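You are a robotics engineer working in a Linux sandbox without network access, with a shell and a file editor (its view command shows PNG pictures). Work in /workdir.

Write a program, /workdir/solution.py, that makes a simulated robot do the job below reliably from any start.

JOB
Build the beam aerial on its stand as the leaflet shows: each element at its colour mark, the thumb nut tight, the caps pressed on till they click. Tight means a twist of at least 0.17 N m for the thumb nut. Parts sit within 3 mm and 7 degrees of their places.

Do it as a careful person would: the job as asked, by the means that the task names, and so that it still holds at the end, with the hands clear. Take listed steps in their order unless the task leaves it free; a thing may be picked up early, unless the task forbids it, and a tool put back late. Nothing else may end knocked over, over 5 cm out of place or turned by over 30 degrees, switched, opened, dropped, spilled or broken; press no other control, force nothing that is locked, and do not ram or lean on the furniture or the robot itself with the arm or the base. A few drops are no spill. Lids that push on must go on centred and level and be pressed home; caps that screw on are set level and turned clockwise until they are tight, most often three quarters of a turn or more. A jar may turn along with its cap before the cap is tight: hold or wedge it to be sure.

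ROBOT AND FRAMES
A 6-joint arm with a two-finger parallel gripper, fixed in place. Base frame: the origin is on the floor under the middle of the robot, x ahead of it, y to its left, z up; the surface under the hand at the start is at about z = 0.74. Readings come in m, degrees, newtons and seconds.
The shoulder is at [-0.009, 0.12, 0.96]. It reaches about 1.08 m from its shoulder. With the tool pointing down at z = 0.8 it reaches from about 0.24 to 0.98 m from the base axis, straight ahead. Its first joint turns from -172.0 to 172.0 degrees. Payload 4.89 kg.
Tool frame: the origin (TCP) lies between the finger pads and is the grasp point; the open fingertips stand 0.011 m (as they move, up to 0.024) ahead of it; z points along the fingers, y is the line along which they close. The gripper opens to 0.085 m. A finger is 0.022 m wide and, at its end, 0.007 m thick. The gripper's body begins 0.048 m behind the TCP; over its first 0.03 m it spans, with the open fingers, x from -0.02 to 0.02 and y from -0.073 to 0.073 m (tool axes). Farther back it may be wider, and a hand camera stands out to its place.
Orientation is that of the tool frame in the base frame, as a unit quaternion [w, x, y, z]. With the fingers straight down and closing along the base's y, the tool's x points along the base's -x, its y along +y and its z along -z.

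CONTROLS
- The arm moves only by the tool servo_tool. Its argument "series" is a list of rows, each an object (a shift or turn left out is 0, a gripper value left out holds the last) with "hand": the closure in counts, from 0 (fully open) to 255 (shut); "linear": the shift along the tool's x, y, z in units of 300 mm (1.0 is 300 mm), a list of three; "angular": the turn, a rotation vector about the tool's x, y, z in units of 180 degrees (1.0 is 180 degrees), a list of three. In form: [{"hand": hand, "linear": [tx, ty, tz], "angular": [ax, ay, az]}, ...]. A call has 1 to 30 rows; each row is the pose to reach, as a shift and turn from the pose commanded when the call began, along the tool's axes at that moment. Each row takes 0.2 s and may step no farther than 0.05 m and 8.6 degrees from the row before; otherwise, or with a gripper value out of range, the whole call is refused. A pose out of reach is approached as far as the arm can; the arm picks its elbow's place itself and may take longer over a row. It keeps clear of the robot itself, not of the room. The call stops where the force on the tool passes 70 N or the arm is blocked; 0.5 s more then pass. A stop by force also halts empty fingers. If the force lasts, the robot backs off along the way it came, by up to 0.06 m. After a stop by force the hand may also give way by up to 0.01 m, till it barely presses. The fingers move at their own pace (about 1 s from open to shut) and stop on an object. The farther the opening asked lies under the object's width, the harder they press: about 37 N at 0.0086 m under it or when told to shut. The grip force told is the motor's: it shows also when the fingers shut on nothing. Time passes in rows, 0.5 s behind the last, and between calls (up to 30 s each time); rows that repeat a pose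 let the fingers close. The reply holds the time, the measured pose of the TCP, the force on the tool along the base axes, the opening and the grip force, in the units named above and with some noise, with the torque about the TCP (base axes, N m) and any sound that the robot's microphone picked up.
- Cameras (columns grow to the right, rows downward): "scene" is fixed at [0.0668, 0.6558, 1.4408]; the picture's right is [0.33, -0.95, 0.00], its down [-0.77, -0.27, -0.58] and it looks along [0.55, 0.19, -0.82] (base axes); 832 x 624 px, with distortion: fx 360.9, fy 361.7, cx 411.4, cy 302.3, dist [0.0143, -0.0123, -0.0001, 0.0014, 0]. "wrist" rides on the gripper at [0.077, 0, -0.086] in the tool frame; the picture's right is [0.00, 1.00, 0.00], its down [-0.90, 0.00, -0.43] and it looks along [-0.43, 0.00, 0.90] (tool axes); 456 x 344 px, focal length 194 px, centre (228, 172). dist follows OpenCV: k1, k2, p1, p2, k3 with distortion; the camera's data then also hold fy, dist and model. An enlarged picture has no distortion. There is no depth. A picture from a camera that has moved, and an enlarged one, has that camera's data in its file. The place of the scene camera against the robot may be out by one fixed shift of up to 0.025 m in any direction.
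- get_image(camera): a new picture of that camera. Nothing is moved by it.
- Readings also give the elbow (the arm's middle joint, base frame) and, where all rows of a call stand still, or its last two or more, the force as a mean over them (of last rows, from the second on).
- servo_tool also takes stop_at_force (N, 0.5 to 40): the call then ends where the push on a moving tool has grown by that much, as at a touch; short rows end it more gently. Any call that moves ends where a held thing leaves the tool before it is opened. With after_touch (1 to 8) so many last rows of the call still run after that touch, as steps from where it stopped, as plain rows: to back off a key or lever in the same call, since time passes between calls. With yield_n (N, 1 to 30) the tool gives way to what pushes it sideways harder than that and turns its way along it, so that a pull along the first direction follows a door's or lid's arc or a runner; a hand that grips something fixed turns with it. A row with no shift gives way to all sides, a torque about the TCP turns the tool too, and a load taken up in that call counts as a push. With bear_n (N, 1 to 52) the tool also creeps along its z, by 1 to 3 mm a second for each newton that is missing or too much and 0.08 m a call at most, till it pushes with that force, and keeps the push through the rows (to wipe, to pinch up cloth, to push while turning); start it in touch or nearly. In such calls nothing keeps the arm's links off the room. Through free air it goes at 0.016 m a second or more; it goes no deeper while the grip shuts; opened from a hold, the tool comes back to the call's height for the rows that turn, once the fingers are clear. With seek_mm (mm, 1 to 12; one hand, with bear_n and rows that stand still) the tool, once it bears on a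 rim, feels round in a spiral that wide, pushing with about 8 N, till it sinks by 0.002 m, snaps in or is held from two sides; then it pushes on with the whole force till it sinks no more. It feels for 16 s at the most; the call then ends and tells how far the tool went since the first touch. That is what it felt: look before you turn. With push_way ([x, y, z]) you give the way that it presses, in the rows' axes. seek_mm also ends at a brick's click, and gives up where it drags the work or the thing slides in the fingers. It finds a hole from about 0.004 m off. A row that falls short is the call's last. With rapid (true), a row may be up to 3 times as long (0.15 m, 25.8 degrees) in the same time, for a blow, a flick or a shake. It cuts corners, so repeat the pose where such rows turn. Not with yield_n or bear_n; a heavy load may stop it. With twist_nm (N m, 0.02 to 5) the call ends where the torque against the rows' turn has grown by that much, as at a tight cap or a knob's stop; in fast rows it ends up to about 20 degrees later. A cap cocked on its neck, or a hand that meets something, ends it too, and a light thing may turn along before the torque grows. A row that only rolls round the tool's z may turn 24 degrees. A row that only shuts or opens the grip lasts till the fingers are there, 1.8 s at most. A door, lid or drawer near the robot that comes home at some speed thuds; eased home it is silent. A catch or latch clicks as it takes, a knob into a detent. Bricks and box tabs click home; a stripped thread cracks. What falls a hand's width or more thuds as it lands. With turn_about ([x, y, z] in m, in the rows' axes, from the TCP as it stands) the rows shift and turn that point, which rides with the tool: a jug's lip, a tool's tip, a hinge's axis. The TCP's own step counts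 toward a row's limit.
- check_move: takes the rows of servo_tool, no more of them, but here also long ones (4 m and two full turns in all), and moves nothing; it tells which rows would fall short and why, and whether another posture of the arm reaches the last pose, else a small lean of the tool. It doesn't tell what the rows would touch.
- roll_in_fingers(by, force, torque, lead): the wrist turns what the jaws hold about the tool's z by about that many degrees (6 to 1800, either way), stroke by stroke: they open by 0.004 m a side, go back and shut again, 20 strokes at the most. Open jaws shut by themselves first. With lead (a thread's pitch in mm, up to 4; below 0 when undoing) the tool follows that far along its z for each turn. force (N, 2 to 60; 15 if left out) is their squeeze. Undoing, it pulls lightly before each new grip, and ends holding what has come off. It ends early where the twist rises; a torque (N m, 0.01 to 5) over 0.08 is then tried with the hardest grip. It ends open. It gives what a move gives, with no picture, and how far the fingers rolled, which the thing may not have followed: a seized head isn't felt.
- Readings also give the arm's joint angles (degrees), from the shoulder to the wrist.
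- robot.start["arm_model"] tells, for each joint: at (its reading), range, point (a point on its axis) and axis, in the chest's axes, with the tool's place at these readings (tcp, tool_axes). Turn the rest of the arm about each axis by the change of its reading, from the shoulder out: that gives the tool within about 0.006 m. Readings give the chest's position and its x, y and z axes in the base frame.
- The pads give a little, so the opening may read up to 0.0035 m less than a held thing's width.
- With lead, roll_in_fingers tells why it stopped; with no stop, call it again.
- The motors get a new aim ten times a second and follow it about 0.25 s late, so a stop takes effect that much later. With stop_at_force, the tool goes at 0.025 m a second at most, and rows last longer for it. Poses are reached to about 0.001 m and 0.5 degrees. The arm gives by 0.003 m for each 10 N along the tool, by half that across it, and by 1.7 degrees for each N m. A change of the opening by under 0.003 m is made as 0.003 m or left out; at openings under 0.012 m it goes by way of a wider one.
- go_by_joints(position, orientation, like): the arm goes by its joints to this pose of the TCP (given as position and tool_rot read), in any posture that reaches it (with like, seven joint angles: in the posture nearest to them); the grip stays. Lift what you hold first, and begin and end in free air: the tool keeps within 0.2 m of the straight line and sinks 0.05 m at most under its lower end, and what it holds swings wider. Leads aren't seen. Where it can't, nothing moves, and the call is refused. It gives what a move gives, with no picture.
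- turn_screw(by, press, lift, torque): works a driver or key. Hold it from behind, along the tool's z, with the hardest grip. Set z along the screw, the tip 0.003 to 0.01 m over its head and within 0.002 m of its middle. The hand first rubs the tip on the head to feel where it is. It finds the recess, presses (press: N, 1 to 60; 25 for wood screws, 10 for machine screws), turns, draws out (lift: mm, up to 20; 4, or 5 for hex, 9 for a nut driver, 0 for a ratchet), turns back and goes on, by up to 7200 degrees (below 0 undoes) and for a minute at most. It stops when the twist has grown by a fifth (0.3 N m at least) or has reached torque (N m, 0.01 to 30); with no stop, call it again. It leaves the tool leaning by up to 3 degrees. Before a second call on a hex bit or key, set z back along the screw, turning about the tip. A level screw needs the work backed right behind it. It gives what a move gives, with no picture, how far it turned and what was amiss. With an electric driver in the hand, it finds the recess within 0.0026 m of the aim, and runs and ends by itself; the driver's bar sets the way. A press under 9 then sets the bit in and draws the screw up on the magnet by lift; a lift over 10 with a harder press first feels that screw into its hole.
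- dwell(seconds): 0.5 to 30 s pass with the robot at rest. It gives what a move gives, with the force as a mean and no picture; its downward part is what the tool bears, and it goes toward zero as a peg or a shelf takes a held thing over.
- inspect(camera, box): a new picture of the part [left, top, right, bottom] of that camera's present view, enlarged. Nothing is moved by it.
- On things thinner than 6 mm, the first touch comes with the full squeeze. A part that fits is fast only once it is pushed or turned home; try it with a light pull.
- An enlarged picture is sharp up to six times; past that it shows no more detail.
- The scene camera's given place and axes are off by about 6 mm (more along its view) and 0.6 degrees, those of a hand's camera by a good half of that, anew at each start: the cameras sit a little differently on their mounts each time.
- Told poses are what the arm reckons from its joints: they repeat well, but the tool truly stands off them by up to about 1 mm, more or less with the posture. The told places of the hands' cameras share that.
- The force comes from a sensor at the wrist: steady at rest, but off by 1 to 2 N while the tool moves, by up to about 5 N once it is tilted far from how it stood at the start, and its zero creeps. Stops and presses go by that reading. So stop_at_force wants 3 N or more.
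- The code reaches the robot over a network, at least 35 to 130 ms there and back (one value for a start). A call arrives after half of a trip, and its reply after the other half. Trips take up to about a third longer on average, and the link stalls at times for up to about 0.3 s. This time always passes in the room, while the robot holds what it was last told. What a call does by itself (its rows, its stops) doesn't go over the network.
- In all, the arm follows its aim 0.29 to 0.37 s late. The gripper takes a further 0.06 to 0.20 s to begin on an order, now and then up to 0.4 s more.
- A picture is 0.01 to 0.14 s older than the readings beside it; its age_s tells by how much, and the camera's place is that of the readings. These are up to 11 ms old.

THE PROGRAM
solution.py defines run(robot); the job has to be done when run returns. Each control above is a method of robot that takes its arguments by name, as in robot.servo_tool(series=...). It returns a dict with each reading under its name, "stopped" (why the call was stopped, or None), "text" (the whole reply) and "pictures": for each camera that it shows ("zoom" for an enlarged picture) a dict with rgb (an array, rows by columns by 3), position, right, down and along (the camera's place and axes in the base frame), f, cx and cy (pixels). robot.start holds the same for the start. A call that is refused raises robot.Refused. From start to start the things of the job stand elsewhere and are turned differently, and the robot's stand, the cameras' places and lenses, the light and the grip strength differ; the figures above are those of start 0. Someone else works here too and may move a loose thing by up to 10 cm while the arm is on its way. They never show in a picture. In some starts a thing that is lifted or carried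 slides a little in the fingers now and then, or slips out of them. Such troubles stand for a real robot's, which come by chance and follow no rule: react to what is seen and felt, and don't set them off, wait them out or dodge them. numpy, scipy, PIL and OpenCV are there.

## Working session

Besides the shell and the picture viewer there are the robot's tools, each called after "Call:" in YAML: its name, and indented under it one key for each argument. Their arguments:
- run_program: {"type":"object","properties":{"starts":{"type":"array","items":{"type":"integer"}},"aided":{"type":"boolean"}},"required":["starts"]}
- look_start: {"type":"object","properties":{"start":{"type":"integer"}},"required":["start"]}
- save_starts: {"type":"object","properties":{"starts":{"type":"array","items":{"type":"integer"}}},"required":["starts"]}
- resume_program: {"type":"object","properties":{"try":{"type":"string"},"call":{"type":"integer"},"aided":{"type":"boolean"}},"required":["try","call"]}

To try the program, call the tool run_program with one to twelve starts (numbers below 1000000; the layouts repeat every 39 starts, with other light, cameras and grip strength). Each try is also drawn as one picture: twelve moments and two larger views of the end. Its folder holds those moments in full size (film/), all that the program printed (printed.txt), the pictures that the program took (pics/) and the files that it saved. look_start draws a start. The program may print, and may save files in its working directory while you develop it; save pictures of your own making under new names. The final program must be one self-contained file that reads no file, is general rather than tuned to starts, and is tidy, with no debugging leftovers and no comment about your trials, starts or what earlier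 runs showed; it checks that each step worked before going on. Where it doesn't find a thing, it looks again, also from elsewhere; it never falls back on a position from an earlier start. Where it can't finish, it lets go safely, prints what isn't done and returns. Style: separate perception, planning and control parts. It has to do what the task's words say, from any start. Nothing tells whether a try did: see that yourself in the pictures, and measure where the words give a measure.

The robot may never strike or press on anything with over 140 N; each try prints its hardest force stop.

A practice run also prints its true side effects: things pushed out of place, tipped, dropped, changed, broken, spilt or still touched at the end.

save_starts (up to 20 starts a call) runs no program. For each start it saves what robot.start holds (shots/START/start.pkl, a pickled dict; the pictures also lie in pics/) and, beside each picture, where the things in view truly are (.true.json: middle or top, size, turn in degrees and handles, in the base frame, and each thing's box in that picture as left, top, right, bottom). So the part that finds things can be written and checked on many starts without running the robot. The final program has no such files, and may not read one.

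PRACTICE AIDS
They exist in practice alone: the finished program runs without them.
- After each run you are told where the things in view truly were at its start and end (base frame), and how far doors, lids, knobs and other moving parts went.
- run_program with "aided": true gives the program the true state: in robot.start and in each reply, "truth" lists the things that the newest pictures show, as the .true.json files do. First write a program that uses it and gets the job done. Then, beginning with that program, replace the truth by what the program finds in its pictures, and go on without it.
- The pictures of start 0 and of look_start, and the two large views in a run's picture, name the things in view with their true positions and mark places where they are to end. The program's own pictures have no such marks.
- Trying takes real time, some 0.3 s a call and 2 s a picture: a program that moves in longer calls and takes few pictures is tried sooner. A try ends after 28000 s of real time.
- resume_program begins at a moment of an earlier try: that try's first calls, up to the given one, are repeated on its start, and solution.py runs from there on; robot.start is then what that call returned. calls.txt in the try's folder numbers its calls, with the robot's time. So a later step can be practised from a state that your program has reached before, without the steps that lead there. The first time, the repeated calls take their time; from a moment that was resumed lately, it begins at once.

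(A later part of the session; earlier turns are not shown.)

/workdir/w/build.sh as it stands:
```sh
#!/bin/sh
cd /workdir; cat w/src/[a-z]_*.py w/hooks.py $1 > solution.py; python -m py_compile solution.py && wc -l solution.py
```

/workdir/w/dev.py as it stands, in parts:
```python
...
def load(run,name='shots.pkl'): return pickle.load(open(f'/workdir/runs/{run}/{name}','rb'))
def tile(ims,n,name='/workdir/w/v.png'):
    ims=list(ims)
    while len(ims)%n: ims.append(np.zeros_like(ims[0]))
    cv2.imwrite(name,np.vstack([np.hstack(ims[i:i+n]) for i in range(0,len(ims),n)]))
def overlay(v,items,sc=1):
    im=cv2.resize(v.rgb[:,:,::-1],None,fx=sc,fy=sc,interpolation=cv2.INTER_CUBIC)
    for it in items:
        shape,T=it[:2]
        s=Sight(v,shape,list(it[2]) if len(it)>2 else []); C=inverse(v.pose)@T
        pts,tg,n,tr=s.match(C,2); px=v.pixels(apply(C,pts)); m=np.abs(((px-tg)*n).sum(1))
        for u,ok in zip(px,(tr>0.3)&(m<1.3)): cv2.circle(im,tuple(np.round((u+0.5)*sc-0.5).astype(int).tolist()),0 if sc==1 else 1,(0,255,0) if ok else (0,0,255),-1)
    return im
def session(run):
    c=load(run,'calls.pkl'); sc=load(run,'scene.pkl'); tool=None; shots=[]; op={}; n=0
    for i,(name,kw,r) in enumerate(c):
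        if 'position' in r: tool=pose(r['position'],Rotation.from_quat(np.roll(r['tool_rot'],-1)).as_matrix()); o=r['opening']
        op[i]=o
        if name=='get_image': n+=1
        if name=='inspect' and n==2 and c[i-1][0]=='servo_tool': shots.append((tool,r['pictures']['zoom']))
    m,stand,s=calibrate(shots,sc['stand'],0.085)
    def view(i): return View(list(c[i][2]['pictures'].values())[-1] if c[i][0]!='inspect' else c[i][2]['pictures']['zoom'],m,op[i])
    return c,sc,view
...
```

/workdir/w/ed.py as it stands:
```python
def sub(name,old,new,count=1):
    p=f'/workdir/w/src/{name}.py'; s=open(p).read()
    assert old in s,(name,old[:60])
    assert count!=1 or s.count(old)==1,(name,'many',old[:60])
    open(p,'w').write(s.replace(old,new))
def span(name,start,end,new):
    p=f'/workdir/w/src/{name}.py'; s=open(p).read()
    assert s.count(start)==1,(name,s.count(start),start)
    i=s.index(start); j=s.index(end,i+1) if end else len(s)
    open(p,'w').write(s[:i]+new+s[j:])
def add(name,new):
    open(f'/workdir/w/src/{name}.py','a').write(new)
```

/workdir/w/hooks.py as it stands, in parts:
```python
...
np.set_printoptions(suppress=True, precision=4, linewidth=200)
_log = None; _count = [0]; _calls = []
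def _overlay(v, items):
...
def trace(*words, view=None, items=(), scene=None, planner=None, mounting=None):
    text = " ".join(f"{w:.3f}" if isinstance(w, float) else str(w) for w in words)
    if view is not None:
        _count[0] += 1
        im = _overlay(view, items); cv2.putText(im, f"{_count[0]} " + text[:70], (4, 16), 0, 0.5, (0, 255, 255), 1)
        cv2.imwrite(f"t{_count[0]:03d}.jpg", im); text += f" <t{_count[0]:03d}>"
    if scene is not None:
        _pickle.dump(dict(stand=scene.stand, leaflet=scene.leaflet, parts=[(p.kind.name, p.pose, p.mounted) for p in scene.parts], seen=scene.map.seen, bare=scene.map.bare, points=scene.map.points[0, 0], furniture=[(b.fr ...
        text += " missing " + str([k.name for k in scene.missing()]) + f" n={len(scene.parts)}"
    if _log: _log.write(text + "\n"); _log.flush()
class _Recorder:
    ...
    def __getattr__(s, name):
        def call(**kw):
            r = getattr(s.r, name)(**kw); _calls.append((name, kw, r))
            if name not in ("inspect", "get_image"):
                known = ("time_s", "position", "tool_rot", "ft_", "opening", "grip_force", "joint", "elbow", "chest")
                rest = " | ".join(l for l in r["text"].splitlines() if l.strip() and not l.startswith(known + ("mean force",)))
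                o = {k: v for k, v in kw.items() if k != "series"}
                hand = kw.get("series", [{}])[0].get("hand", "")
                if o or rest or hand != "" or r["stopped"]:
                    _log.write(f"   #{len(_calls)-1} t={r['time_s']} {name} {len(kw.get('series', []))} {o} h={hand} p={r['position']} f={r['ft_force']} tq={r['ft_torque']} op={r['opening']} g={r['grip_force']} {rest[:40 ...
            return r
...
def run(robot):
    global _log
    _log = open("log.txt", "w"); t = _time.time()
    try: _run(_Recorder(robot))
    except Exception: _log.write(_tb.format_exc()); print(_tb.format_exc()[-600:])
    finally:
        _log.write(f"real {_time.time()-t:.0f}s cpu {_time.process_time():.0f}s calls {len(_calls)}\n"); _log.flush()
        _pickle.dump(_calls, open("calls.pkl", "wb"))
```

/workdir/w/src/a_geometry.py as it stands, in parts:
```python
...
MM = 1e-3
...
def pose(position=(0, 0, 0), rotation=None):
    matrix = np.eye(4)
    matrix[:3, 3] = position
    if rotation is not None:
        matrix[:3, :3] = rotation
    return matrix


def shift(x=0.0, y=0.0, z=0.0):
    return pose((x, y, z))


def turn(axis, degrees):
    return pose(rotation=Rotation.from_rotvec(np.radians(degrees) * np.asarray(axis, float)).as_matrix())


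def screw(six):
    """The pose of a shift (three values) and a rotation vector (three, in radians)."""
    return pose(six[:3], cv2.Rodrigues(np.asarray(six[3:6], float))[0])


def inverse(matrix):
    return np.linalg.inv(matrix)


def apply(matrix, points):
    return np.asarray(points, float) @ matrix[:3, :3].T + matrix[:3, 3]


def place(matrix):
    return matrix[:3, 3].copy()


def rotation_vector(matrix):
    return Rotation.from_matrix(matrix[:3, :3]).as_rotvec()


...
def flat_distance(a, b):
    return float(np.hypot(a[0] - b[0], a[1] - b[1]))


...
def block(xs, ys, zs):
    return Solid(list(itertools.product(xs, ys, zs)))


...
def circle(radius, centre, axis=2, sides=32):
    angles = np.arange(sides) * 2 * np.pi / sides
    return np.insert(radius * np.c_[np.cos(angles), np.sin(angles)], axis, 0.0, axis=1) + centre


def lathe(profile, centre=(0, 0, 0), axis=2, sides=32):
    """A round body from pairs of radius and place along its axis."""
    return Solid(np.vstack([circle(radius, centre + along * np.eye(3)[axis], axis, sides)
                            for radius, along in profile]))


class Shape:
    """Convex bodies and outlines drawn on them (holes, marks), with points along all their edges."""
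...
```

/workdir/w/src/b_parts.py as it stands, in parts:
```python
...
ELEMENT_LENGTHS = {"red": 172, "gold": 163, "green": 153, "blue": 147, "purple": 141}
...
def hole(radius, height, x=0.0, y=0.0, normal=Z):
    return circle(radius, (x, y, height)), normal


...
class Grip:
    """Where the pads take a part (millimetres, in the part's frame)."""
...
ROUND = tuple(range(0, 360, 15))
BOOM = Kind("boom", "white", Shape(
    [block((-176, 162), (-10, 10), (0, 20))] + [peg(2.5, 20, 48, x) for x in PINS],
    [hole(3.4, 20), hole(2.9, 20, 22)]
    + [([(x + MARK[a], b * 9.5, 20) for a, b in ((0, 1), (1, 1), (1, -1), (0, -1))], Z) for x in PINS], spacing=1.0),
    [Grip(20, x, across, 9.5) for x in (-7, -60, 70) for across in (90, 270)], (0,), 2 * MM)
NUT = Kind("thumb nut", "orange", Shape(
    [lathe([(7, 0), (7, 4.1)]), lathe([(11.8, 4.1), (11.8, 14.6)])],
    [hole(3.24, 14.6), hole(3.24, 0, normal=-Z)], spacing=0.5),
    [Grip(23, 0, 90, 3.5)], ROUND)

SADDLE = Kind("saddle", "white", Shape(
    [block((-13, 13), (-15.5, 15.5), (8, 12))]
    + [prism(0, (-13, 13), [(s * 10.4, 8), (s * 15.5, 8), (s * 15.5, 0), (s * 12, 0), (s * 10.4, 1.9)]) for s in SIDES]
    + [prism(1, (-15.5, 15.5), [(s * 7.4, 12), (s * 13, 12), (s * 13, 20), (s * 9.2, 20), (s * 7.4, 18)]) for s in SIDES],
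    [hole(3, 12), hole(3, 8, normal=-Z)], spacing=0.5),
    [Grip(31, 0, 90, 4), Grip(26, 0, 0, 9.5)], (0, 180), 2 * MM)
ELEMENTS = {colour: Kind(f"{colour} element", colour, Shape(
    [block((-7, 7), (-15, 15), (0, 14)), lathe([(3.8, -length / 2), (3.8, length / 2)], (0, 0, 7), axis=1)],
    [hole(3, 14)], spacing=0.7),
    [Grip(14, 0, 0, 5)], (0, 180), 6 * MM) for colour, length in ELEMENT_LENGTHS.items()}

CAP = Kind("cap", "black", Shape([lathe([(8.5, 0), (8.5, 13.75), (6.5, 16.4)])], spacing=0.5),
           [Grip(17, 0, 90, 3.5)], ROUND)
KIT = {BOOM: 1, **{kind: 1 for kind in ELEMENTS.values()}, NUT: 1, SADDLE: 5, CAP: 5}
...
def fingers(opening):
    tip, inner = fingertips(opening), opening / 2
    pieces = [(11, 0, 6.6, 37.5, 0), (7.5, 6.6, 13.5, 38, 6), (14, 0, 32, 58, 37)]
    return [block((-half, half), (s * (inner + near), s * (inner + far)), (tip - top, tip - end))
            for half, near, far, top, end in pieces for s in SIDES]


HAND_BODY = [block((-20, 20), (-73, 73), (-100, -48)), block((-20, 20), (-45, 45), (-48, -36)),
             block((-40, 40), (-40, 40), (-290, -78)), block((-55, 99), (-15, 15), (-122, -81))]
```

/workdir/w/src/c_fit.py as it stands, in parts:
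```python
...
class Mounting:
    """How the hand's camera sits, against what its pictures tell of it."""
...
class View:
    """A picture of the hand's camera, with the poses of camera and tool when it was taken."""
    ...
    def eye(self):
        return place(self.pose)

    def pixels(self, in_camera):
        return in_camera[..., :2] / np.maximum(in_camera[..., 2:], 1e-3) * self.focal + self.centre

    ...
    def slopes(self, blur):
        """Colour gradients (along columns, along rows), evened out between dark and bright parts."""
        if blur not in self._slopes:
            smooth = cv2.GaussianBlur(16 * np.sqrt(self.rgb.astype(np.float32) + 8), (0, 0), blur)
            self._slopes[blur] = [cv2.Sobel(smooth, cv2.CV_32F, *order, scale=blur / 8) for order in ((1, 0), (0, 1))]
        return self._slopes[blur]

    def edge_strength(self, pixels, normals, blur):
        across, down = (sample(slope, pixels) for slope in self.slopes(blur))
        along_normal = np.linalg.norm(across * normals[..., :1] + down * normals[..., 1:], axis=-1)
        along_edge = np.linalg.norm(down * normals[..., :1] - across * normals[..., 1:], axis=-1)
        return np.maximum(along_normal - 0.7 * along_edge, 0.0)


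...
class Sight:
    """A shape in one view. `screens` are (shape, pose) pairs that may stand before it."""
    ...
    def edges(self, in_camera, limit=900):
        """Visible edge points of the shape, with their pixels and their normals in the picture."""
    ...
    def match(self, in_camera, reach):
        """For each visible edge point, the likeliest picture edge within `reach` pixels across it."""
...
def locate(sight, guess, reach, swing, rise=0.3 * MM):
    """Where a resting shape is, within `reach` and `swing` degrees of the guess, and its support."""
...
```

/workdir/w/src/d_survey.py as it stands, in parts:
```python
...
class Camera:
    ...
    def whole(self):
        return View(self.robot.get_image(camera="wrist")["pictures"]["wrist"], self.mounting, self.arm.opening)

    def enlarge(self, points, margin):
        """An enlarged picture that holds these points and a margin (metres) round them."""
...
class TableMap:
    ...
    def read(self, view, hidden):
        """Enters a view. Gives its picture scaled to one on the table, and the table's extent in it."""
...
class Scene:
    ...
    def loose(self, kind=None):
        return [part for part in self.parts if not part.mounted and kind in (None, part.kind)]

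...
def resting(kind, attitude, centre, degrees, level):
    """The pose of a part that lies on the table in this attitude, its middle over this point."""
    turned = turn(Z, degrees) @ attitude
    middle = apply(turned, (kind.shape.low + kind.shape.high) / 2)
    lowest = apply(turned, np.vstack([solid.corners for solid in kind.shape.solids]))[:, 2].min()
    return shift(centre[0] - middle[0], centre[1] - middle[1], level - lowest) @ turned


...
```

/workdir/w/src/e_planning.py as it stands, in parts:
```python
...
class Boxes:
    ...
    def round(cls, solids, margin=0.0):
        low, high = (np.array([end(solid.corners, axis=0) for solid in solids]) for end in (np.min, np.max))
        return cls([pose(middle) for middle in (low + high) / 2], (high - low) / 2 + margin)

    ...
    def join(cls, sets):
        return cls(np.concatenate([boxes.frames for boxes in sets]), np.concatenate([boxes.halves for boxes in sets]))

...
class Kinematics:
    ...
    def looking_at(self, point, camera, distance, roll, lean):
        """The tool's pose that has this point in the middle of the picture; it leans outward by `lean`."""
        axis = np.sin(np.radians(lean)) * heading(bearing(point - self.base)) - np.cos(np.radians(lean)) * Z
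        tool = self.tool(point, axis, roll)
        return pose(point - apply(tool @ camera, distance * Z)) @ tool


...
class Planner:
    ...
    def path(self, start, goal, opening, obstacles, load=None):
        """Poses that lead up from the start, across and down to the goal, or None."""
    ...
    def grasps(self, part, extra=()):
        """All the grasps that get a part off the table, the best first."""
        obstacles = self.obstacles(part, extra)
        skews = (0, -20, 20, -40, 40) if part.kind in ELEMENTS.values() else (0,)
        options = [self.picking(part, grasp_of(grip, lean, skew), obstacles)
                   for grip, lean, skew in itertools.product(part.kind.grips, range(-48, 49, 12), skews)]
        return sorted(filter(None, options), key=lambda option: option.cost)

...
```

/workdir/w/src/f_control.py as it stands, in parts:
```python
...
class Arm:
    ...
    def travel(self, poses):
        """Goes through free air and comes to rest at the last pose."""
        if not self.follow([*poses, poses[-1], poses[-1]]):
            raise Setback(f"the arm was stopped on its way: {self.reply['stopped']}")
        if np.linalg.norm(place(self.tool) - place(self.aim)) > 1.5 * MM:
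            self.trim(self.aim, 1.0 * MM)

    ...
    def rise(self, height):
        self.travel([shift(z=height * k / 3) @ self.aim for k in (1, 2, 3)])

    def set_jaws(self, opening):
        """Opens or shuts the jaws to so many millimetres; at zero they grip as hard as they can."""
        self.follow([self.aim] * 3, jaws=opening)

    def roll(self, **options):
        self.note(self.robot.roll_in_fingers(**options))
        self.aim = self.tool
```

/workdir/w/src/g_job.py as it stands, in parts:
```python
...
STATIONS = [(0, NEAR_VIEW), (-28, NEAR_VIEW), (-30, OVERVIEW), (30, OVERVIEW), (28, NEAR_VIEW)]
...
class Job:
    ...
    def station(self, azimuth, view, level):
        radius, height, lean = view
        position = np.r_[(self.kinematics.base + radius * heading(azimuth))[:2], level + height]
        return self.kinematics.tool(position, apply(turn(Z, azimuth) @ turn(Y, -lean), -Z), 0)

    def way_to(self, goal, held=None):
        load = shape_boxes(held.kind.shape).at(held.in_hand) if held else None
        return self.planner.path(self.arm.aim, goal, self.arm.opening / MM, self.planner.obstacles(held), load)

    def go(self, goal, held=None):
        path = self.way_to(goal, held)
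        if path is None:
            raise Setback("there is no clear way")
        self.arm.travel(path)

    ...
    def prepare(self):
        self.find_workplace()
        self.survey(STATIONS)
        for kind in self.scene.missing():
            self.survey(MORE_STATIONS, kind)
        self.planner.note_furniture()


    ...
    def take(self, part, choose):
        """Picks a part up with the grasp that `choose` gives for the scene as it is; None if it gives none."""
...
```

```bash
cd /workdir; cat > w/dims2.py <<'E'
exec(open('/workdir/w/dev.py').read())
from scipy.spatial import cKDTree
KINDS={'aerial boom':BOOM,'thumb nut':NUT,'element saddle':SADDLE,'keeper cap':CAP,**{k.name:k for k in ELEMENTS.values()}}
def harvest(run):
    c=load(run,'calls.pkl'); sc=load(run,'scene.pkl'); m=Mounting(**sc['mounting']); out=[]; last=None; level=sc['stand'][2,3]; inh=None
    first=max(i for i,x in enumerate(c) if x[0]=='get_image')
    for i,(name,kw,r) in enumerate(c):
        if 'position' in r:
            tool=pose(r['position'],Rotation.from_quat(np.roll(r['tool_rot'],-1)).as_matrix()); g=r['grip_force']; op=r['opening']
        if i<first: continue
        if name=='inspect':
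            v=View(r['pictures']['zoom'],m,op)
            if g<5 and tool[2,3]<0.83:
                t=min(r['truth'],key=lambda t:np.linalg.norm(np.array(t['centre'])-place(tool))); last=None
                if flat_distance(t['centre'],place(tool))>0.03 or t['tilt']: continue
                k=KINDS[t['name']]; T,s=locate(Sight(v,k.shape),resting(k,pose(),t['centre'],t['yaw'],level),0.002,0 if k.twins is ROUND else 1,0.01*MM)
                last=(k,T); out.append(dict(run=run,i=i,kind=k,mode='look',view=v,T=T))
            elif g>20 and inh is not None:
                out.append(dict(run=run,i=i,kind=last[0],mode='hand%d'%n,view=v,T=v.tool@inh)); n+=1
        if name=='servo_tool' and kw['series'][0].get('hand')==255 and last:
            inh=inverse(tool)@last[1]; n=0
            inh[1,3]=0
        if g<5: inh=None
    return out
def fit_dims(build,d,groups,free,reaches=(5,3,2,2),sig=(3e-4,3e-4,1e-4,1e-3,1e-3,5e-3)):
    d=dict(d); Ts=[g['T'] for g in groups]
    for reach in reaches:
        shape=build(type('D',(),d)); tree=cKDTree(shape.points); disp=[]
        key=lambda s:np.c_[s.points/MM,(s.first+s.second)*3,np.abs(s.tangents)*3]
        for k in free:
            s2=build(type('D',(),{**d,k:d[k]+0.02})); dd,j=cKDTree(key(s2)).query(key(shape)); e=s2.points[j]-shape.points
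            e-=shape.tangents*(e*shape.tangents).sum(1,keepdims=True); e[np.linalg.norm(e,axis=1)>0.06*MM]=0; disp.append(e/0.02)
        disp=np.array(disp); n=len(free); N=n+6*len(groups); H=np.zeros((N,N)); b=np.zeros(N); rs=[]
        for gi,g in enumerate(groups):
            v=g['view']; C=inverse(v.pose)@Ts[gi]
            pts,tg,nr,tr=Sight(v,shape).match(C,reach); idx=tree.query(pts)[1]
            res=lambda P,C:((v.pixels(apply(C,P))-tg)*nr).sum(1)
            r=res(pts,C); J=np.array([res(pts+disp[i][idx]*0.01,C)-r for i in range(n)]).reshape(n,-1).T/0.01
            J2=np.array([res(pts,C@screw(1e-5*a))-r for a in np.eye(6)]).T/1e-5
            w=0.05*tr/(1+(r/(0.4*reach))**2)**2; JJ=np.c_[J,J2]; ii=np.r_[np.arange(n),n+6*gi+np.arange(6)]
            H[np.ix_(ii,ii)]+=JJ.T@(JJ*w[:,None]); b[ii]+=JJ.T@(w*r); rs.append(np.mean(tr*(np.abs(r)<1.3)))
            pw=1/np.array(sig)**2; e=inverse(g['T'])@Ts[gi]; H[ii[n:],ii[n:]]+=pw; b[ii[n:]]+=pw*np.r_[place(e),rotation_vector(e)]
        H[np.arange(n),np.arange(n)]+=1; s=-np.linalg.solve(H,b); sd=np.sqrt(np.diag(np.linalg.inv(H)))
        for i,k in enumerate(free): d[k]+=s[i]
        Ts=[T@screw(s[n+6*gi:n+6*gi+6]) for gi,T in enumerate(Ts)]
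    print(len(groups),'support',round(np.mean(rs),2),' '.join(f'{k}={d[k]:.2f}({sd[i]:.2f})' for i,k in enumerate(free)))
    return d,Ts
if __name__=='__main__':
    G=sum((harvest(r) for r in ('012_start78','013_start39','013_start117')),[])
    for col,L in ELEMENT_LENGTHS.items():
        el=lambda g:Shape([block((-g.x,g.x),(-g.y,g.y),(0,g.z)),lathe([(g.r,-g.L),(g.r,g.L)],(0,0,g.zc),1)],[(circle(g.rh,(0,0,g.z)),Z)],0.7)
        for mode in ('look','hand0','hand1'):
            gs=[g for g in G if g['kind'] is ELEMENTS[col] and g['mode']==mode]
            if gs: print(col,mode,end=' '); fit_dims(el,dict(x=7,y=15,z=14,r=3.8,zc=7,L=L/2,rh=3),gs,['x','y','r','L','rh'])
    cap=lambda g:Shape([lathe([(g.r,0),(g.r,g.z0),(g.r2,g.z1)])],[],0.5)
    nut=lambda g:Shape([lathe([(g.rb,0),(g.rb,g.z0)]),lathe([(g.r,g.z0),(g.r,g.z1)])],[(circle(g.rh,(0,0,g.z1)),Z)],0.5)
    for mode in ('look','hand0',('look','hand0','hand1')):
        print('cap',mode,end=' '); fit_dims(cap,dict(r=8.5,z0=13.75,r2=6.5,z1=16.4),[g for g in G if g['kind'] is CAP and g['mode'] in mode],['r','z0','r2','z1'])
        print('nut',mode,end=' '); fit_dims(nut,dict(rb=7,z0=4.1,z1=14.6,r=11.8,rh=3.24),[g for g in G if g['kind'] is NUT and g['mode'] in mode],['r','z0','rh','z1'])
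    ims=[cv2.resize(g['view'].rgb[:,:,::-1],None,fx=1.5,fy=1.5,interpolation=cv2.INTER_CUBIC) for k in (NUT,CAP) for g in [g for g in G if g['kind'] is k and g['run']=='013_start39'][:3]]
    tile(ims,3)
E
python w/dims2.py
```

```text
red look 3 support 0.94 x=7.19(0.12) y=15.16(0.21) r=3.59(0.07) L=85.99(0.60) rh=2.77(0.22)
red hand0 3 support 0.91 x=6.59(0.12) y=14.93(0.27) r=3.70(0.06) L=86.00(1.00) rh=2.84(0.24)
red hand1 3 support 0.91 x=6.56(0.12) y=14.94(0.32) r=3.71(0.07) L=86.00(1.00) rh=2.85(0.25)
gold look 3 support 0.96 x=7.21(0.11) y=15.07(0.20) r=4.01(0.07) L=80.89(0.58) rh=2.79(0.22)
gold hand0 3 support 0.9 x=6.64(0.13) y=14.92(0.25) r=3.72(0.06) L=81.50(1.00) rh=2.83(0.21)
gold hand1 3 support 0.9 x=6.55(0.13) y=14.97(0.21) r=3.75(0.07) L=81.50(1.00) rh=2.88(0.20)
blue look 3 support 0.92 x=7.17(0.12) y=15.12(0.21) r=3.76(0.08) L=73.36(0.26) rh=2.78(0.22)
blue hand0 3 support 0.89 x=6.57(0.12) y=14.97(0.25) r=3.78(0.06) L=73.50(1.00) rh=2.82(0.23)
blue hand1 3 support 0.92 x=6.53(0.11) y=14.99(0.25) r=3.70(0.07) L=73.50(1.00) rh=2.79(0.23)
purple look 3 support 0.9 x=7.17(0.13) y=15.15(0.21) r=4.02(0.09) L=70.22(0.30) rh=2.75(0.23)
purple hand0 3 support 0.85 x=6.67(0.13) y=14.99(0.24) r=3.82(0.07) L=70.50(1.00) rh=2.88(0.21)
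purple hand1 3 support 0.86 x=6.54(0.13) y=14.92(0.25) r=3.80(0.07) L=70.50(1.00) rh=2.85(0.21)
cap look 9 support 0.55 r=8.52(0.03) z0=13.75(0.15) r2=6.51(0.07) z1=16.30(0.21)
nut look 3 support 0.85 r=11.95(0.05) z0=4.29(0.38) rh=3.18(0.10) z1=14.94(0.31)
cap hand0 9 support 0.67 r=8.40(0.03) z0=14.09(0.15) r2=6.51(0.03) z1=16.60(0.11)
nut hand0 3 support 0.72 r=11.93(0.05) z0=4.51(0.29) rh=3.18(0.11) z1=14.87(0.22)
cap ('look', 'hand0', 'hand1') 26 support 0.62 r=8.45(0.02) z0=13.96(0.09) r2=6.51(0.02) z1=16.51(0.07)
nut ('look', 'hand0', 'hand1') 9 support 0.75 r=11.94(0.03) z0=4.45(0.19) rh=3.19(0.06) z1=14.88(0.15)
```

View /workdir/w/v.png

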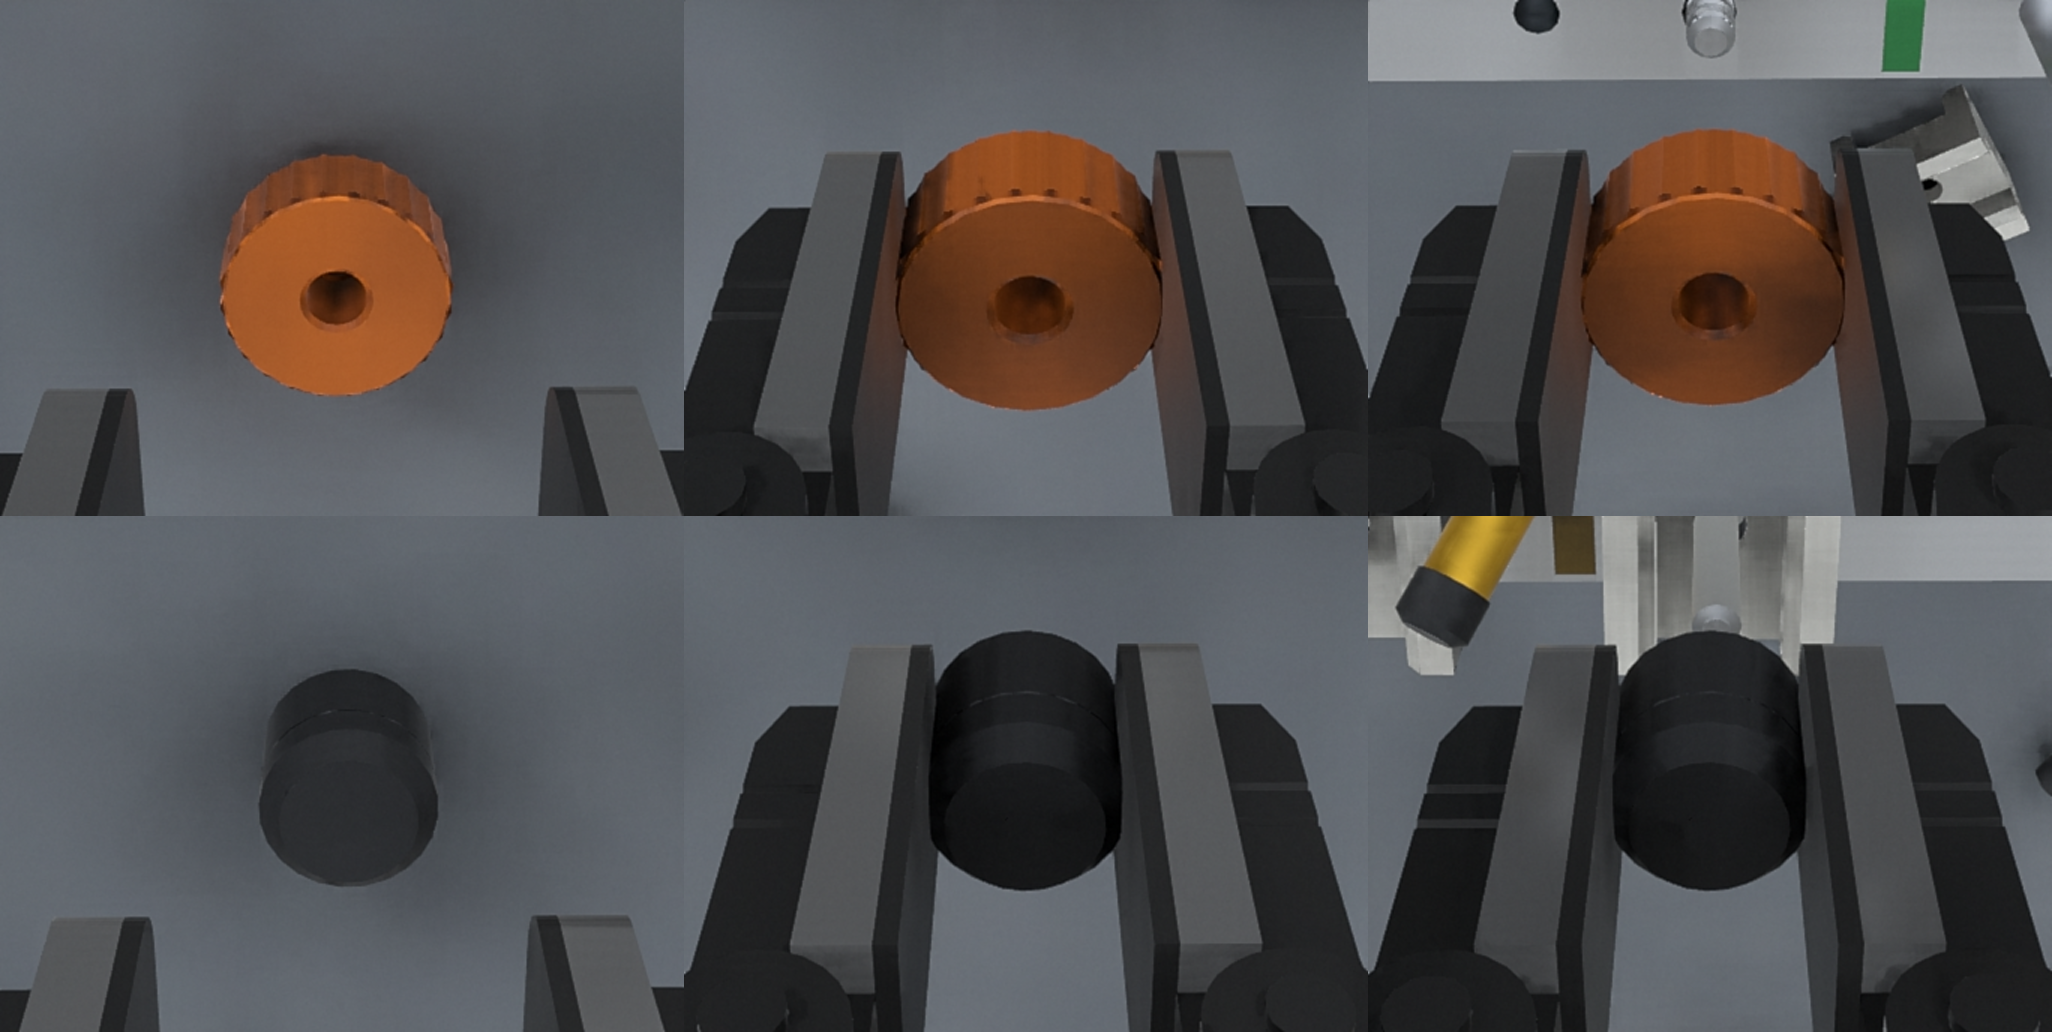

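```bash
cd /workdir; python - <<'E'
import sys; sys.path.insert(0,'w')
from ed import *
sub('b_parts','''    [lathe([(7, 0), (7, 4.1)]), lathe([(11.8, 4.1), (11.8, 14.6)])],
    [hole(3.24, 14.6), hole(3.24, 0, normal=-Z)], spacing=0.5),
    [Grip(23, 0, 90, 3.5)], ROUND)''','''    [lathe([(7, 0), (7, 4.4)]), lathe([(11.95, 4.4), (11.95, 14.9)])],
    [hole(3.2, 14.9), hole(3.2, 0, normal=-Z)], spacing=0.5),
    [Grip(24, 0, 90, 3.5)], ROUND)''')
sub('b_parts','''lathe([(8.5, 0), (8.5, 13.75), (6.5, 16.4)])], spacing=0.5)''','''lathe([(8.47, 0), (8.47, 14), (6.5, 16.5)])], spacing=0.5)''')
p='/workdir/w/hooks.py'; s=open(p).read()
s=s.replace('''        cv2.imwrite(f"t{_count[0]:03d}.jpg", im)''','''        _views[_count[0]] = dict(words=text, png=cv2.imencode(".png", view.rgb)[1], geo={k: getattr(view, k) for k in ("focal", "centre", "size", "pose", "tool")}, opening=_last["opening"], truth=_calls[-1][2].get("truth"), poses=[it[1] for it in items], call=len(_calls) - 1)
        cv2.imwrite(f"t{_count[0]:03d}.jpg", im)''')
s=s.replace('_log = None; _count = [0]; _calls = []','_log = None; _count = [0]; _calls = []; _views = {}; _last = {"opening": 0.085}')
s=s.replace('''_calls.append((name, kw, r))
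''','''_calls.append((name, kw, {k: v for k, v in r.items() if k != "pictures"})); _last["opening"] = r.get("opening", _last["opening"])
''')
s=s.replace('''        _pickle.dump(_calls, open("calls.pkl", "wb"))''','''        _pickle.dump(_calls, open("calls.pkl", "wb")); _pickle.dump(_views, open("views.pkl", "wb"))''')
open(p,'w').write(s)
p='/workdir/w/dev.py'; s=open(p).read()
s=s[:s.index('def session')]+'''def views(run):
    out=load(run,'views.pkl')
    for d in out.values():
        v=View.__new__(View); vars(v).update(d['geo']); v.rgb=cv2.imdecode(d['png'],1); v._slopes={}
        v.hand=[(s,v.tool) for s in fingers(round(d['opening']/MM))+HAND_BODY[:2]]; d['view']=v
    return out
KINDS={'aerial boom':BOOM,'thumb nut':NUT,'element saddle':SADDLE,'keeper cap':CAP,**{k.name:k for k in KIT}}
def truth(c,i,name): return [t for t in c[i][2].get('truth',[]) if name in t['name']]
'''
open(p,'w').write(s)
E
cat > w/exp_drop.py <<'E'
def _run(robot):
    job = Job(robot); job.prepare(); rng = np.random.default_rng(int(abs(robot.start["position"][0]) * 1e4))
    trace("scene", scene=job.scene, planner=job.planner, mounting=job.camera.mounting)
    arm, kin = job.arm, job.kinematics
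    for part in sorted(job.scene.loose(), key=lambda p: (p.kind.shape.high - p.kind.shape.low).max()):
        try:
            if flat_distance(place(part.pose), kin.base) > 0.85: continue
            if job.take(part, lambda: next(iter(job.planner.grasps(part)[:1]), None)) is None: continue
            long = (part.kind.shape.high - part.kind.shape.low).max() > 0.1
            for _ in range(30):
                tilt = turn(X, rng.choice([-1, 1]) * rng.uniform(45, 60)) if long or (part.kind is SADDLE and rng.random() < 0.3) else turn(Y, -rng.uniform(50, 80))
                goal = shift(z=rng.uniform(-0.015, 0.06)) @ arm.aim @ tilt
                if job.way_to(goal, part): break
            job.go(goal, part); arm.set_jaws(85); job.scene.parts.remove(part); robot.dwell(seconds=2)
            job.go(kin.tool(place(arm.aim) + 0.1 * Z, -Z, 0))
        except Setback as s:
            trace("SETBACK", s); arm.set_jaws(85); arm.rise(0.05)
            if part in job.scene.parts: job.scene.parts.remove(part)
    known = {}
    for swing, view in STATIONS:
        if path := job.way_to(job.station(job.azimuth + swing, view, job.scene.level)):
            arm.travel(path); trace("station", view=job.camera.whole())
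            for t in _calls[-1][2]["truth"]:
                if t["name"] not in ("leaflet", "parts bin"): known[tuple(np.round(t["centre"], 2))] = t
    job.scene.parts = []
    for t in known.values():
        size = max(t["size"]); c = np.array(t["centre"]); corners = c + np.array(list(itertools.product((-1, 1), (-1, 1), (0,)))) * (size / 2 if size > 0.1 else 0.012)
        for distance, roll, lean in ((0.38, 0, 10), (0.17, rng.uniform(-90, 90), 0), (0.17, rng.uniform(-170, 170), rng.uniform(0, 30))):
            goal = kin.looking_at(c, job.camera.mounting.on_tool, distance + (size * 0.3 if size > 0.1 else 0), roll, lean)
            try:
                if path := job.way_to(goal):
                    arm.travel(path); v = View(job.camera.enlarge(corners, 0.015), job.camera.mounting, arm.opening)
                    trace("sample", t["name"], t["centre"], t["tilt"], t["yaw"], distance, view=v)
            except Setback as s: trace("SETBACK", s)
E
sh w/build.sh w/exp_drop.py
```

```text
1496 solution.py
```

Call:
run_program:
  starts: [1,4]
  aided: true

```text
start 1: the program ran to its end; ended at 657 s after 310 calls; force stops 0; side effects: none; picture: runs/014_start1/film.png
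truly, at the start (base frame, m): aerial boom middle [0.702, -0.142, 0.764], turned -132.0 degrees; element saddle middle [0.859, -0.243, 0.75], turned -146.0 degrees; red element middle [0.964, 0.006, 0.747], turned -139.0 degrees; element saddle middle [0.543, -0.703, 0.75], turned -3.0 degrees; gold element middle [1.029, 0.105, 0.747], turned -138.0 degrees; element saddle middle [0.316, -0.437, 0.75], turned 100.0 degrees; green element middle [0.919, -0.085, 0.747], turned -130.0 degrees; element saddle middle [0.547, -0.21, 0.75], turned -38.0 degrees; blue element middle [1.027, 0.009, 0.747], turned -126.0 degrees; element saddle middle [0.492, -0.323, 0.75], turned 172.0 degrees; purple element middle [0.914, -0.008, 0.747], turned -134.0 degrees; thumb nut middle [0.527, -0.166, 0.747], turned -70.0 degrees; keeper cap middle [0.704, -0.37, 0.748], turned 21.0 degrees; keeper cap middle [0.638, -0.398, 0.748], turned -51.0 degrees; keeper cap middle [0.561, -0.388, 0.748], turned -168.0 degrees; keeper cap middle [0.554, -0.524, 0.748], turned -96.0 degrees
truly, at the end (base frame, m): aerial boom middle [0.702, -0.142, 0.764], turned -132.0 degrees; red element middle [0.964, 0.006, 0.747], turned -139.0 degrees; element saddle middle [0.543, -0.703, 0.75], turned -3.0 degrees; gold element middle [1.029, 0.105, 0.747], turned -138.0 degrees; element saddle middle [0.331, -0.396, 0.753], turned -115.0 degrees; green element middle [0.919, -0.085, 0.747], turned -130.0 degrees; blue element middle [1.027, 0.009, 0.747], turned -126.0 degrees; element saddle middle [0.491, -0.348, 0.75], turned 168.0 degrees; purple element middle [0.914, -0.008, 0.747], turned -134.0 degrees; keeper cap middle [0.712, -0.409, 0.748], turned -77.0 degrees; keeper cap middle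 [0.523, -0.362, 0.748], turned 78.0 degrees; keeper cap middle [0.527, -0.495, 0.748], turned 87.0 degrees; keeper cap middle [0.463, -0.38, 0.748], turned 28.0 degrees; leaflet middle [0.939, -0.421, 0.873], turned -149.0 degrees

start 4: the program ran to its end; ended at 777 s after 378 calls; force stops 0; side effects: none; picture: runs/014_start4/film.png
truly, at the start (base frame, m): aerial boom middle [0.232, 0.489, 0.764], turned 125.0 degrees; element saddle middle [0.532, 0.332, 0.75], turned -57.0 degrees; red element middle [0.25, 0.675, 0.747], turned -49.0 degrees; element saddle middle [0.641, 0.291, 0.75], turned -48.0 degrees; gold element middle [0.133, 0.892, 0.747], turned 106.0 degrees; element saddle middle [0.54, 0.18, 0.75], turned -173.0 degrees; green element middle [0.326, 0.657, 0.747], turned 144.0 degrees; element saddle middle [0.49, 0.59, 0.75], turned 72.0 degrees; blue element middle [0.145, 0.732, 0.747], turned 123.0 degrees; element saddle middle [0.76, 0.13, 0.75], turned -47.0 degrees; purple element middle [0.228, 0.734, 0.747], turned -42.0 degrees; thumb nut middle [0.457, 0.263, 0.747], turned 22.0 degrees; keeper cap middle [0.64, 0.445, 0.748], turned 144.0 degrees; keeper cap middle [0.619, 0.37, 0.748], turned -36.0 degrees; keeper cap middle [0.692, 0.439, 0.748], turned -123.0 degrees; keeper cap middle [0.754, 0.5, 0.748], turned -178.0 degrees
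truly, at the end (base frame, m): aerial boom middle [0.211, 0.475, 0.764], turned 126.0 degrees; element saddle middle [0.548, 0.3, 0.753], turned 1.0 degrees; red element middle [0.218, 0.71, 0.747], turned -138.0 degrees; element saddle middle [0.686, 0.241, 0.75], turned 132.0 degrees; gold element middle [0.133, 0.892, 0.747], turned 106.0 degrees; element saddle middle [0.539, 0.197, 0.75], turned -173.0 degrees; green element middle [0.308, 0.669, 0.747], turned 145.0 degrees; blue element middle [0.152, 0.723, 0.747], turned -4.0 degrees; element saddle middle [0.748, 0.122, 0.75], turned -49.0 degrees; purple element middle [0.209, 0.751, 0.747], turned -135.0 degrees; thumb nut middle [0.486, 0.28, 0.747], turned 89.0 degrees; keeper cap middle [0.64, 0.445, 0.748], turned 144.0 degrees; keeper cap middle [0.595, 0.38, 0.748], turned -10.0 degrees; keeper cap middle [0.703, 0.536, 0.748], turned -123.0 degrees; keeper cap middle [0.754, 0.5, 0.748], turned -178.0 degrees; keeper cap middle [0.571, 0.217, 0.748], turned 134.0 degrees
```

```bash
cd /workdir; for r in 014_start1 014_start4; do grep -h "SETBACK\|Trace\|real" runs/$r/log.txt | cut -c1-150; grep -h "^sample" runs/$r/log.txt | grep " 0.380" | cut -c8-80; done; python - <<'E'
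exec(open('/workdir/w/dev.py').read())
ims=[]
for r in ('014_start1','014_start4'):
    for i,d in views(r).items():
        w=d['words']
        if w.startswith('sample') and ('cap' in w or 'nut' in w) and '0.380' not in w[-14:]:
            im=cv2.resize(d['view'].rgb[:,:,::-1],None,fx=0.75,fy=0.75,interpolation=cv2.INTER_AREA); cv2.putText(im,f"{r[-1]}:{i} "+w.split(']')[1],(3,14),0,0.5,(0,255,255),1); ims.append(im)
tile(ims,6); print(len(ims))
E
```

```text
SETBACK the cap isn't where it was
real 241s cpu 19s calls 311
aerial boom [0.702, -0.142, 0.764] 0 -132.000 0.380 <t047>
element saddle [0.876, -0.231, 0.75] 0 -146.000 0.380 <t050>
red element [0.964, 0.006, 0.747] 0 -139.000 0.380 <t053>
element saddle [0.543, -0.703, 0.75] 0 -3.000 0.380 <t056>
gold element [1.029, 0.105, 0.747] 0 -138.000 0.380 <t059>
blue element [1.027, 0.009, 0.747] 0 -126.000 0.380 <t065>
purple element [0.914, -0.008, 0.747] 0 -134.000 0.380 <t069>
keeper cap [0.638, -0.398, 0.748] 0 -51.000 0.380 <t076>
keeper cap [0.523, -0.362, 0.748] 90 78.000 0.380 <t079>
keeper cap [0.527, -0.495, 0.748] 90 87.000 0.380 <t082>
SETBACK the cap isn't where it was
SETBACK the cap isn't where it was
SETBACK the blue element isn't where it was
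real 277s cpu 24s calls 379
element saddle [0.548, 0.3, 0.753] 90 1.000 0.380 <t063>
red element [0.218, 0.71, 0.747] 90 -138.000 0.380 <t066>
element saddle [0.686, 0.241, 0.75] 180 132.000 0.380 <t069>
gold element [0.133, 0.892, 0.747] 0 106.000 0.380 <t072>
green element [0.308, 0.669, 0.747] 90 145.000 0.380 <t077>
element saddle [0.433, 0.592, 0.753] 90 137.000 0.380 <t080>
blue element [0.152, 0.723, 0.747] 90 -4.000 0.380 <t083>
element saddle [0.748, 0.122, 0.75] 180 -49.000 0.380 <t086>
purple element [0.209, 0.751, 0.747] 90 -135.000 0.380 <t089>
keeper cap [0.64, 0.445, 0.748] 0 144.000 0.380 <t094>
keeper cap [0.595, 0.38, 0.748] 88 -10.000 0.380 <t097>
keeper cap [0.703, 0.536, 0.748] 0 -123.000 0.380 <t100>
keeper cap [0.754, 0.5, 0.748] 0 -178.000 0.380 <t103>
20
```

View /workdir/w/v.png

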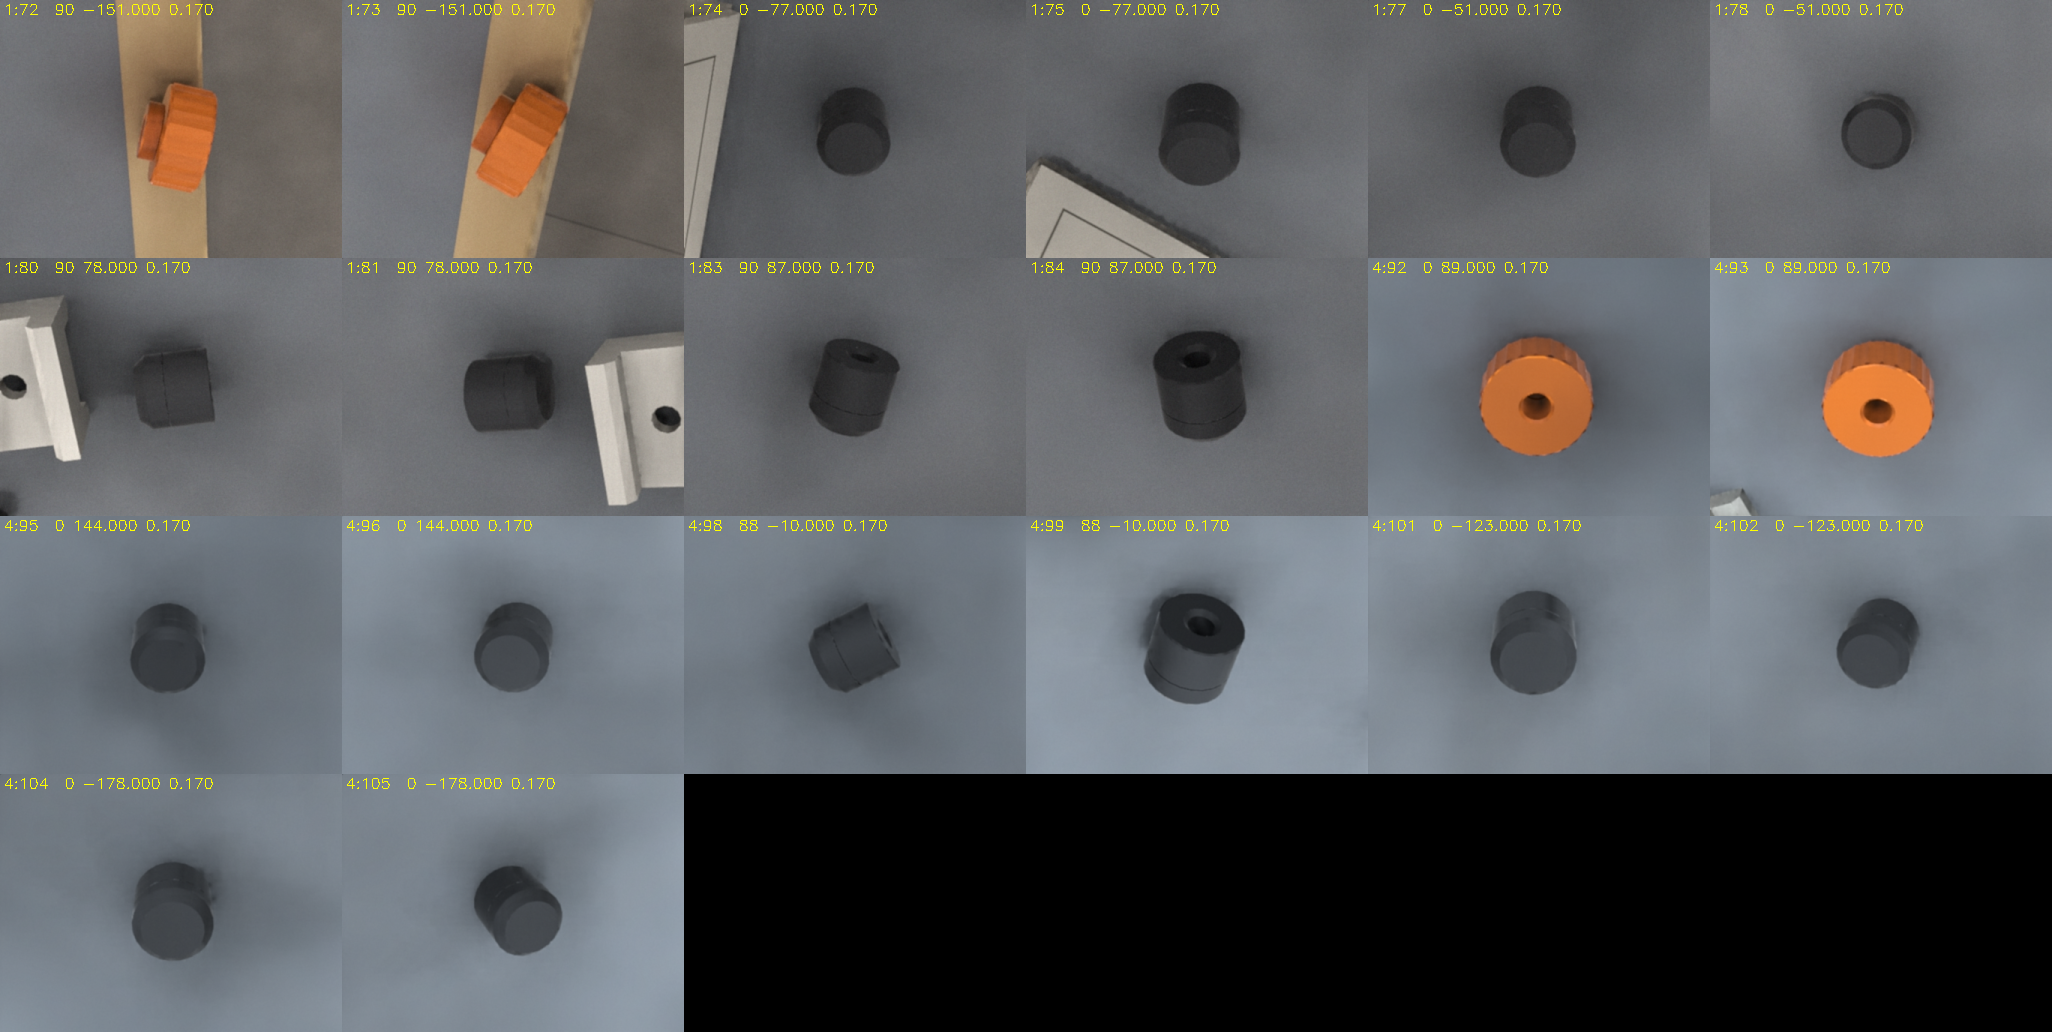

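```bash
cd /workdir; grep -h "^look" runs/014_start1/log.txt runs/014_start4/log.txt | cut -c1-100; python - <<'E'
exec(open('/workdir/w/dev.py').read())
ims=[]
for r in ('014_start1','014_start4'):
    for i,d in views(r).items():
        w=d['words']
        if w.startswith('look cap'):
            v=d['view']; T=d['poses'][0]; s=Sight(v,CAP.shape); pts,px,n=s.edges(inverse(v.pose)@T)
            st=np.max([v.edge_strength(px+k*n,n,1.0) for k in (-1,-.5,0,.5,1)],axis=0)
            g=np.linalg.norm(v.slopes(1.0)[0],axis=2)
            print(r,i,w[-14:],'pct',np.percentile(st,[10,25,40,55,70,90]).round(1),'noise',np.median(g).round(2),round(v.focal))
            ims.append(overlay(v,[(CAP.shape,T)]))
tile(ims[:8],4)
E
```

```text
look cap [ 0.6132  0.6795 -0.0248] 0.000 0.451 <t023>
look cap [ 0.4952  0.5587 -0.0157] 0.000 0.442 <t025>
look cap [ 0.4641  0.3604 -0.014 ] 0.000 0.438 <t027>
look cap [ 0.4912  0.3955 -0.0088] 0.000 0.414 <t029>
look cap [ 0.1909  0.3608 -0.0152] 0.000 0.465 <t030>
look thumb nut [-0.0149 -0.3208  0.0308] 0.000 0.737 <t032>
look saddle [-0.5922  0.5921  0.1023] 0.083 0.784 <t034>
look saddle [-0.1437 -0.2676  0.1218] 0.404 0.797 <t036>
look saddle [0.1762 0.3988 0.0875] 0.335 0.788 <t038>
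look saddle [ 0.3124 -0.6168  0.1107] 0.120 0.871 <t040>
look cap [ 0.1318  0.3491 -0.0279] 0.000 0.580 <t027>
look cap [-0.0651  0.1426 -0.0214] 0.000 0.418 <t029>
look cap [ 0.3217  0.3737 -0.017 ] 0.000 0.477 <t030>
look cap [-4.4042 -8.1793  0.    ] 0.000 0.000 <t032>
look thumb nut [0.5181 0.1847 0.0246] 0.000 0.773 <t033>
look saddle [-0.2844  0.2372  0.1156] 0.017 0.877 <t035>
look saddle [0.2583 0.099  0.0802] 0.168 0.928 <t037>
look saddle [ 0.1319 -0.0279  0.0791] 0.047 0.786 <t039>
look saddle [0.3625 0.0058 0.053 ] 0.615 0.831 <t041>
look saddle [0.3695 0.0295 0.0651] 0.172 0.790 <t043>
look purple element [0.1634 0.0969 0.0042] 0.405 0.866 <t045>
look blue element [ 6.733  -8.6772 -0.001 ] 4.056 0.097 <t047>
look green element [ 0.2629  0.282  -0.0036] 0.542 0.800 <t048>
look red element [ 0.5674 -0.0852  0.0035] 0.026 0.864 <t050>
look boom [-7.3963  9.2442  0.0202] 0.389 0.467 <t052>
look boom [-2.3928  3.987   0.0191] 0.004 0.452 <t053>
look boom [0.1141 0.4832 0.0318] 0.270 0.539 <t054>
014_start1 23 8] 0.000 0.451 pct [ 0.9  2.7  5.2  8.4 15.  18.4] noise 0.49 1102
014_start1 25 7] 0.000 0.442 pct [ 0.9  2.4  3.5  5.8 11.2 15.9] noise 0.51 1102
014_start1 27  ] 0.000 0.438 pct [ 0.9  2.3  3.6  6.3 11.3 15.8] noise 0.49 1075
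014_start1 29 8] 0.000 0.414 pct [ 0.9  2.1  3.9  5.6  9.9 13.6] noise 0.51 1088
014_start1 30 2] 0.000 0.465 pct [ 0.8  2.2  4.9  7.9 12.1 16.5] noise 0.49 1073
014_start4 27 9] 0.000 0.580 pct [ 1.3  3.7  6.6  8.7 18.5 22.8] noise 0.22 1150
014_start4 29 4] 0.000 0.418 pct [ 0.9  2.1  3.9  6.6 11.5 16. ] noise 0.23 1148
014_start4 30  ] 0.000 0.477 pct [ 1.   2.5  4.6  7.1 13.3 17.8] noise 0.22 1163
014_start4 32  ] 0.000 0.000 pct [0.  0.1 0.1 0.2 0.2 0.3] noise 0.19 1148
```

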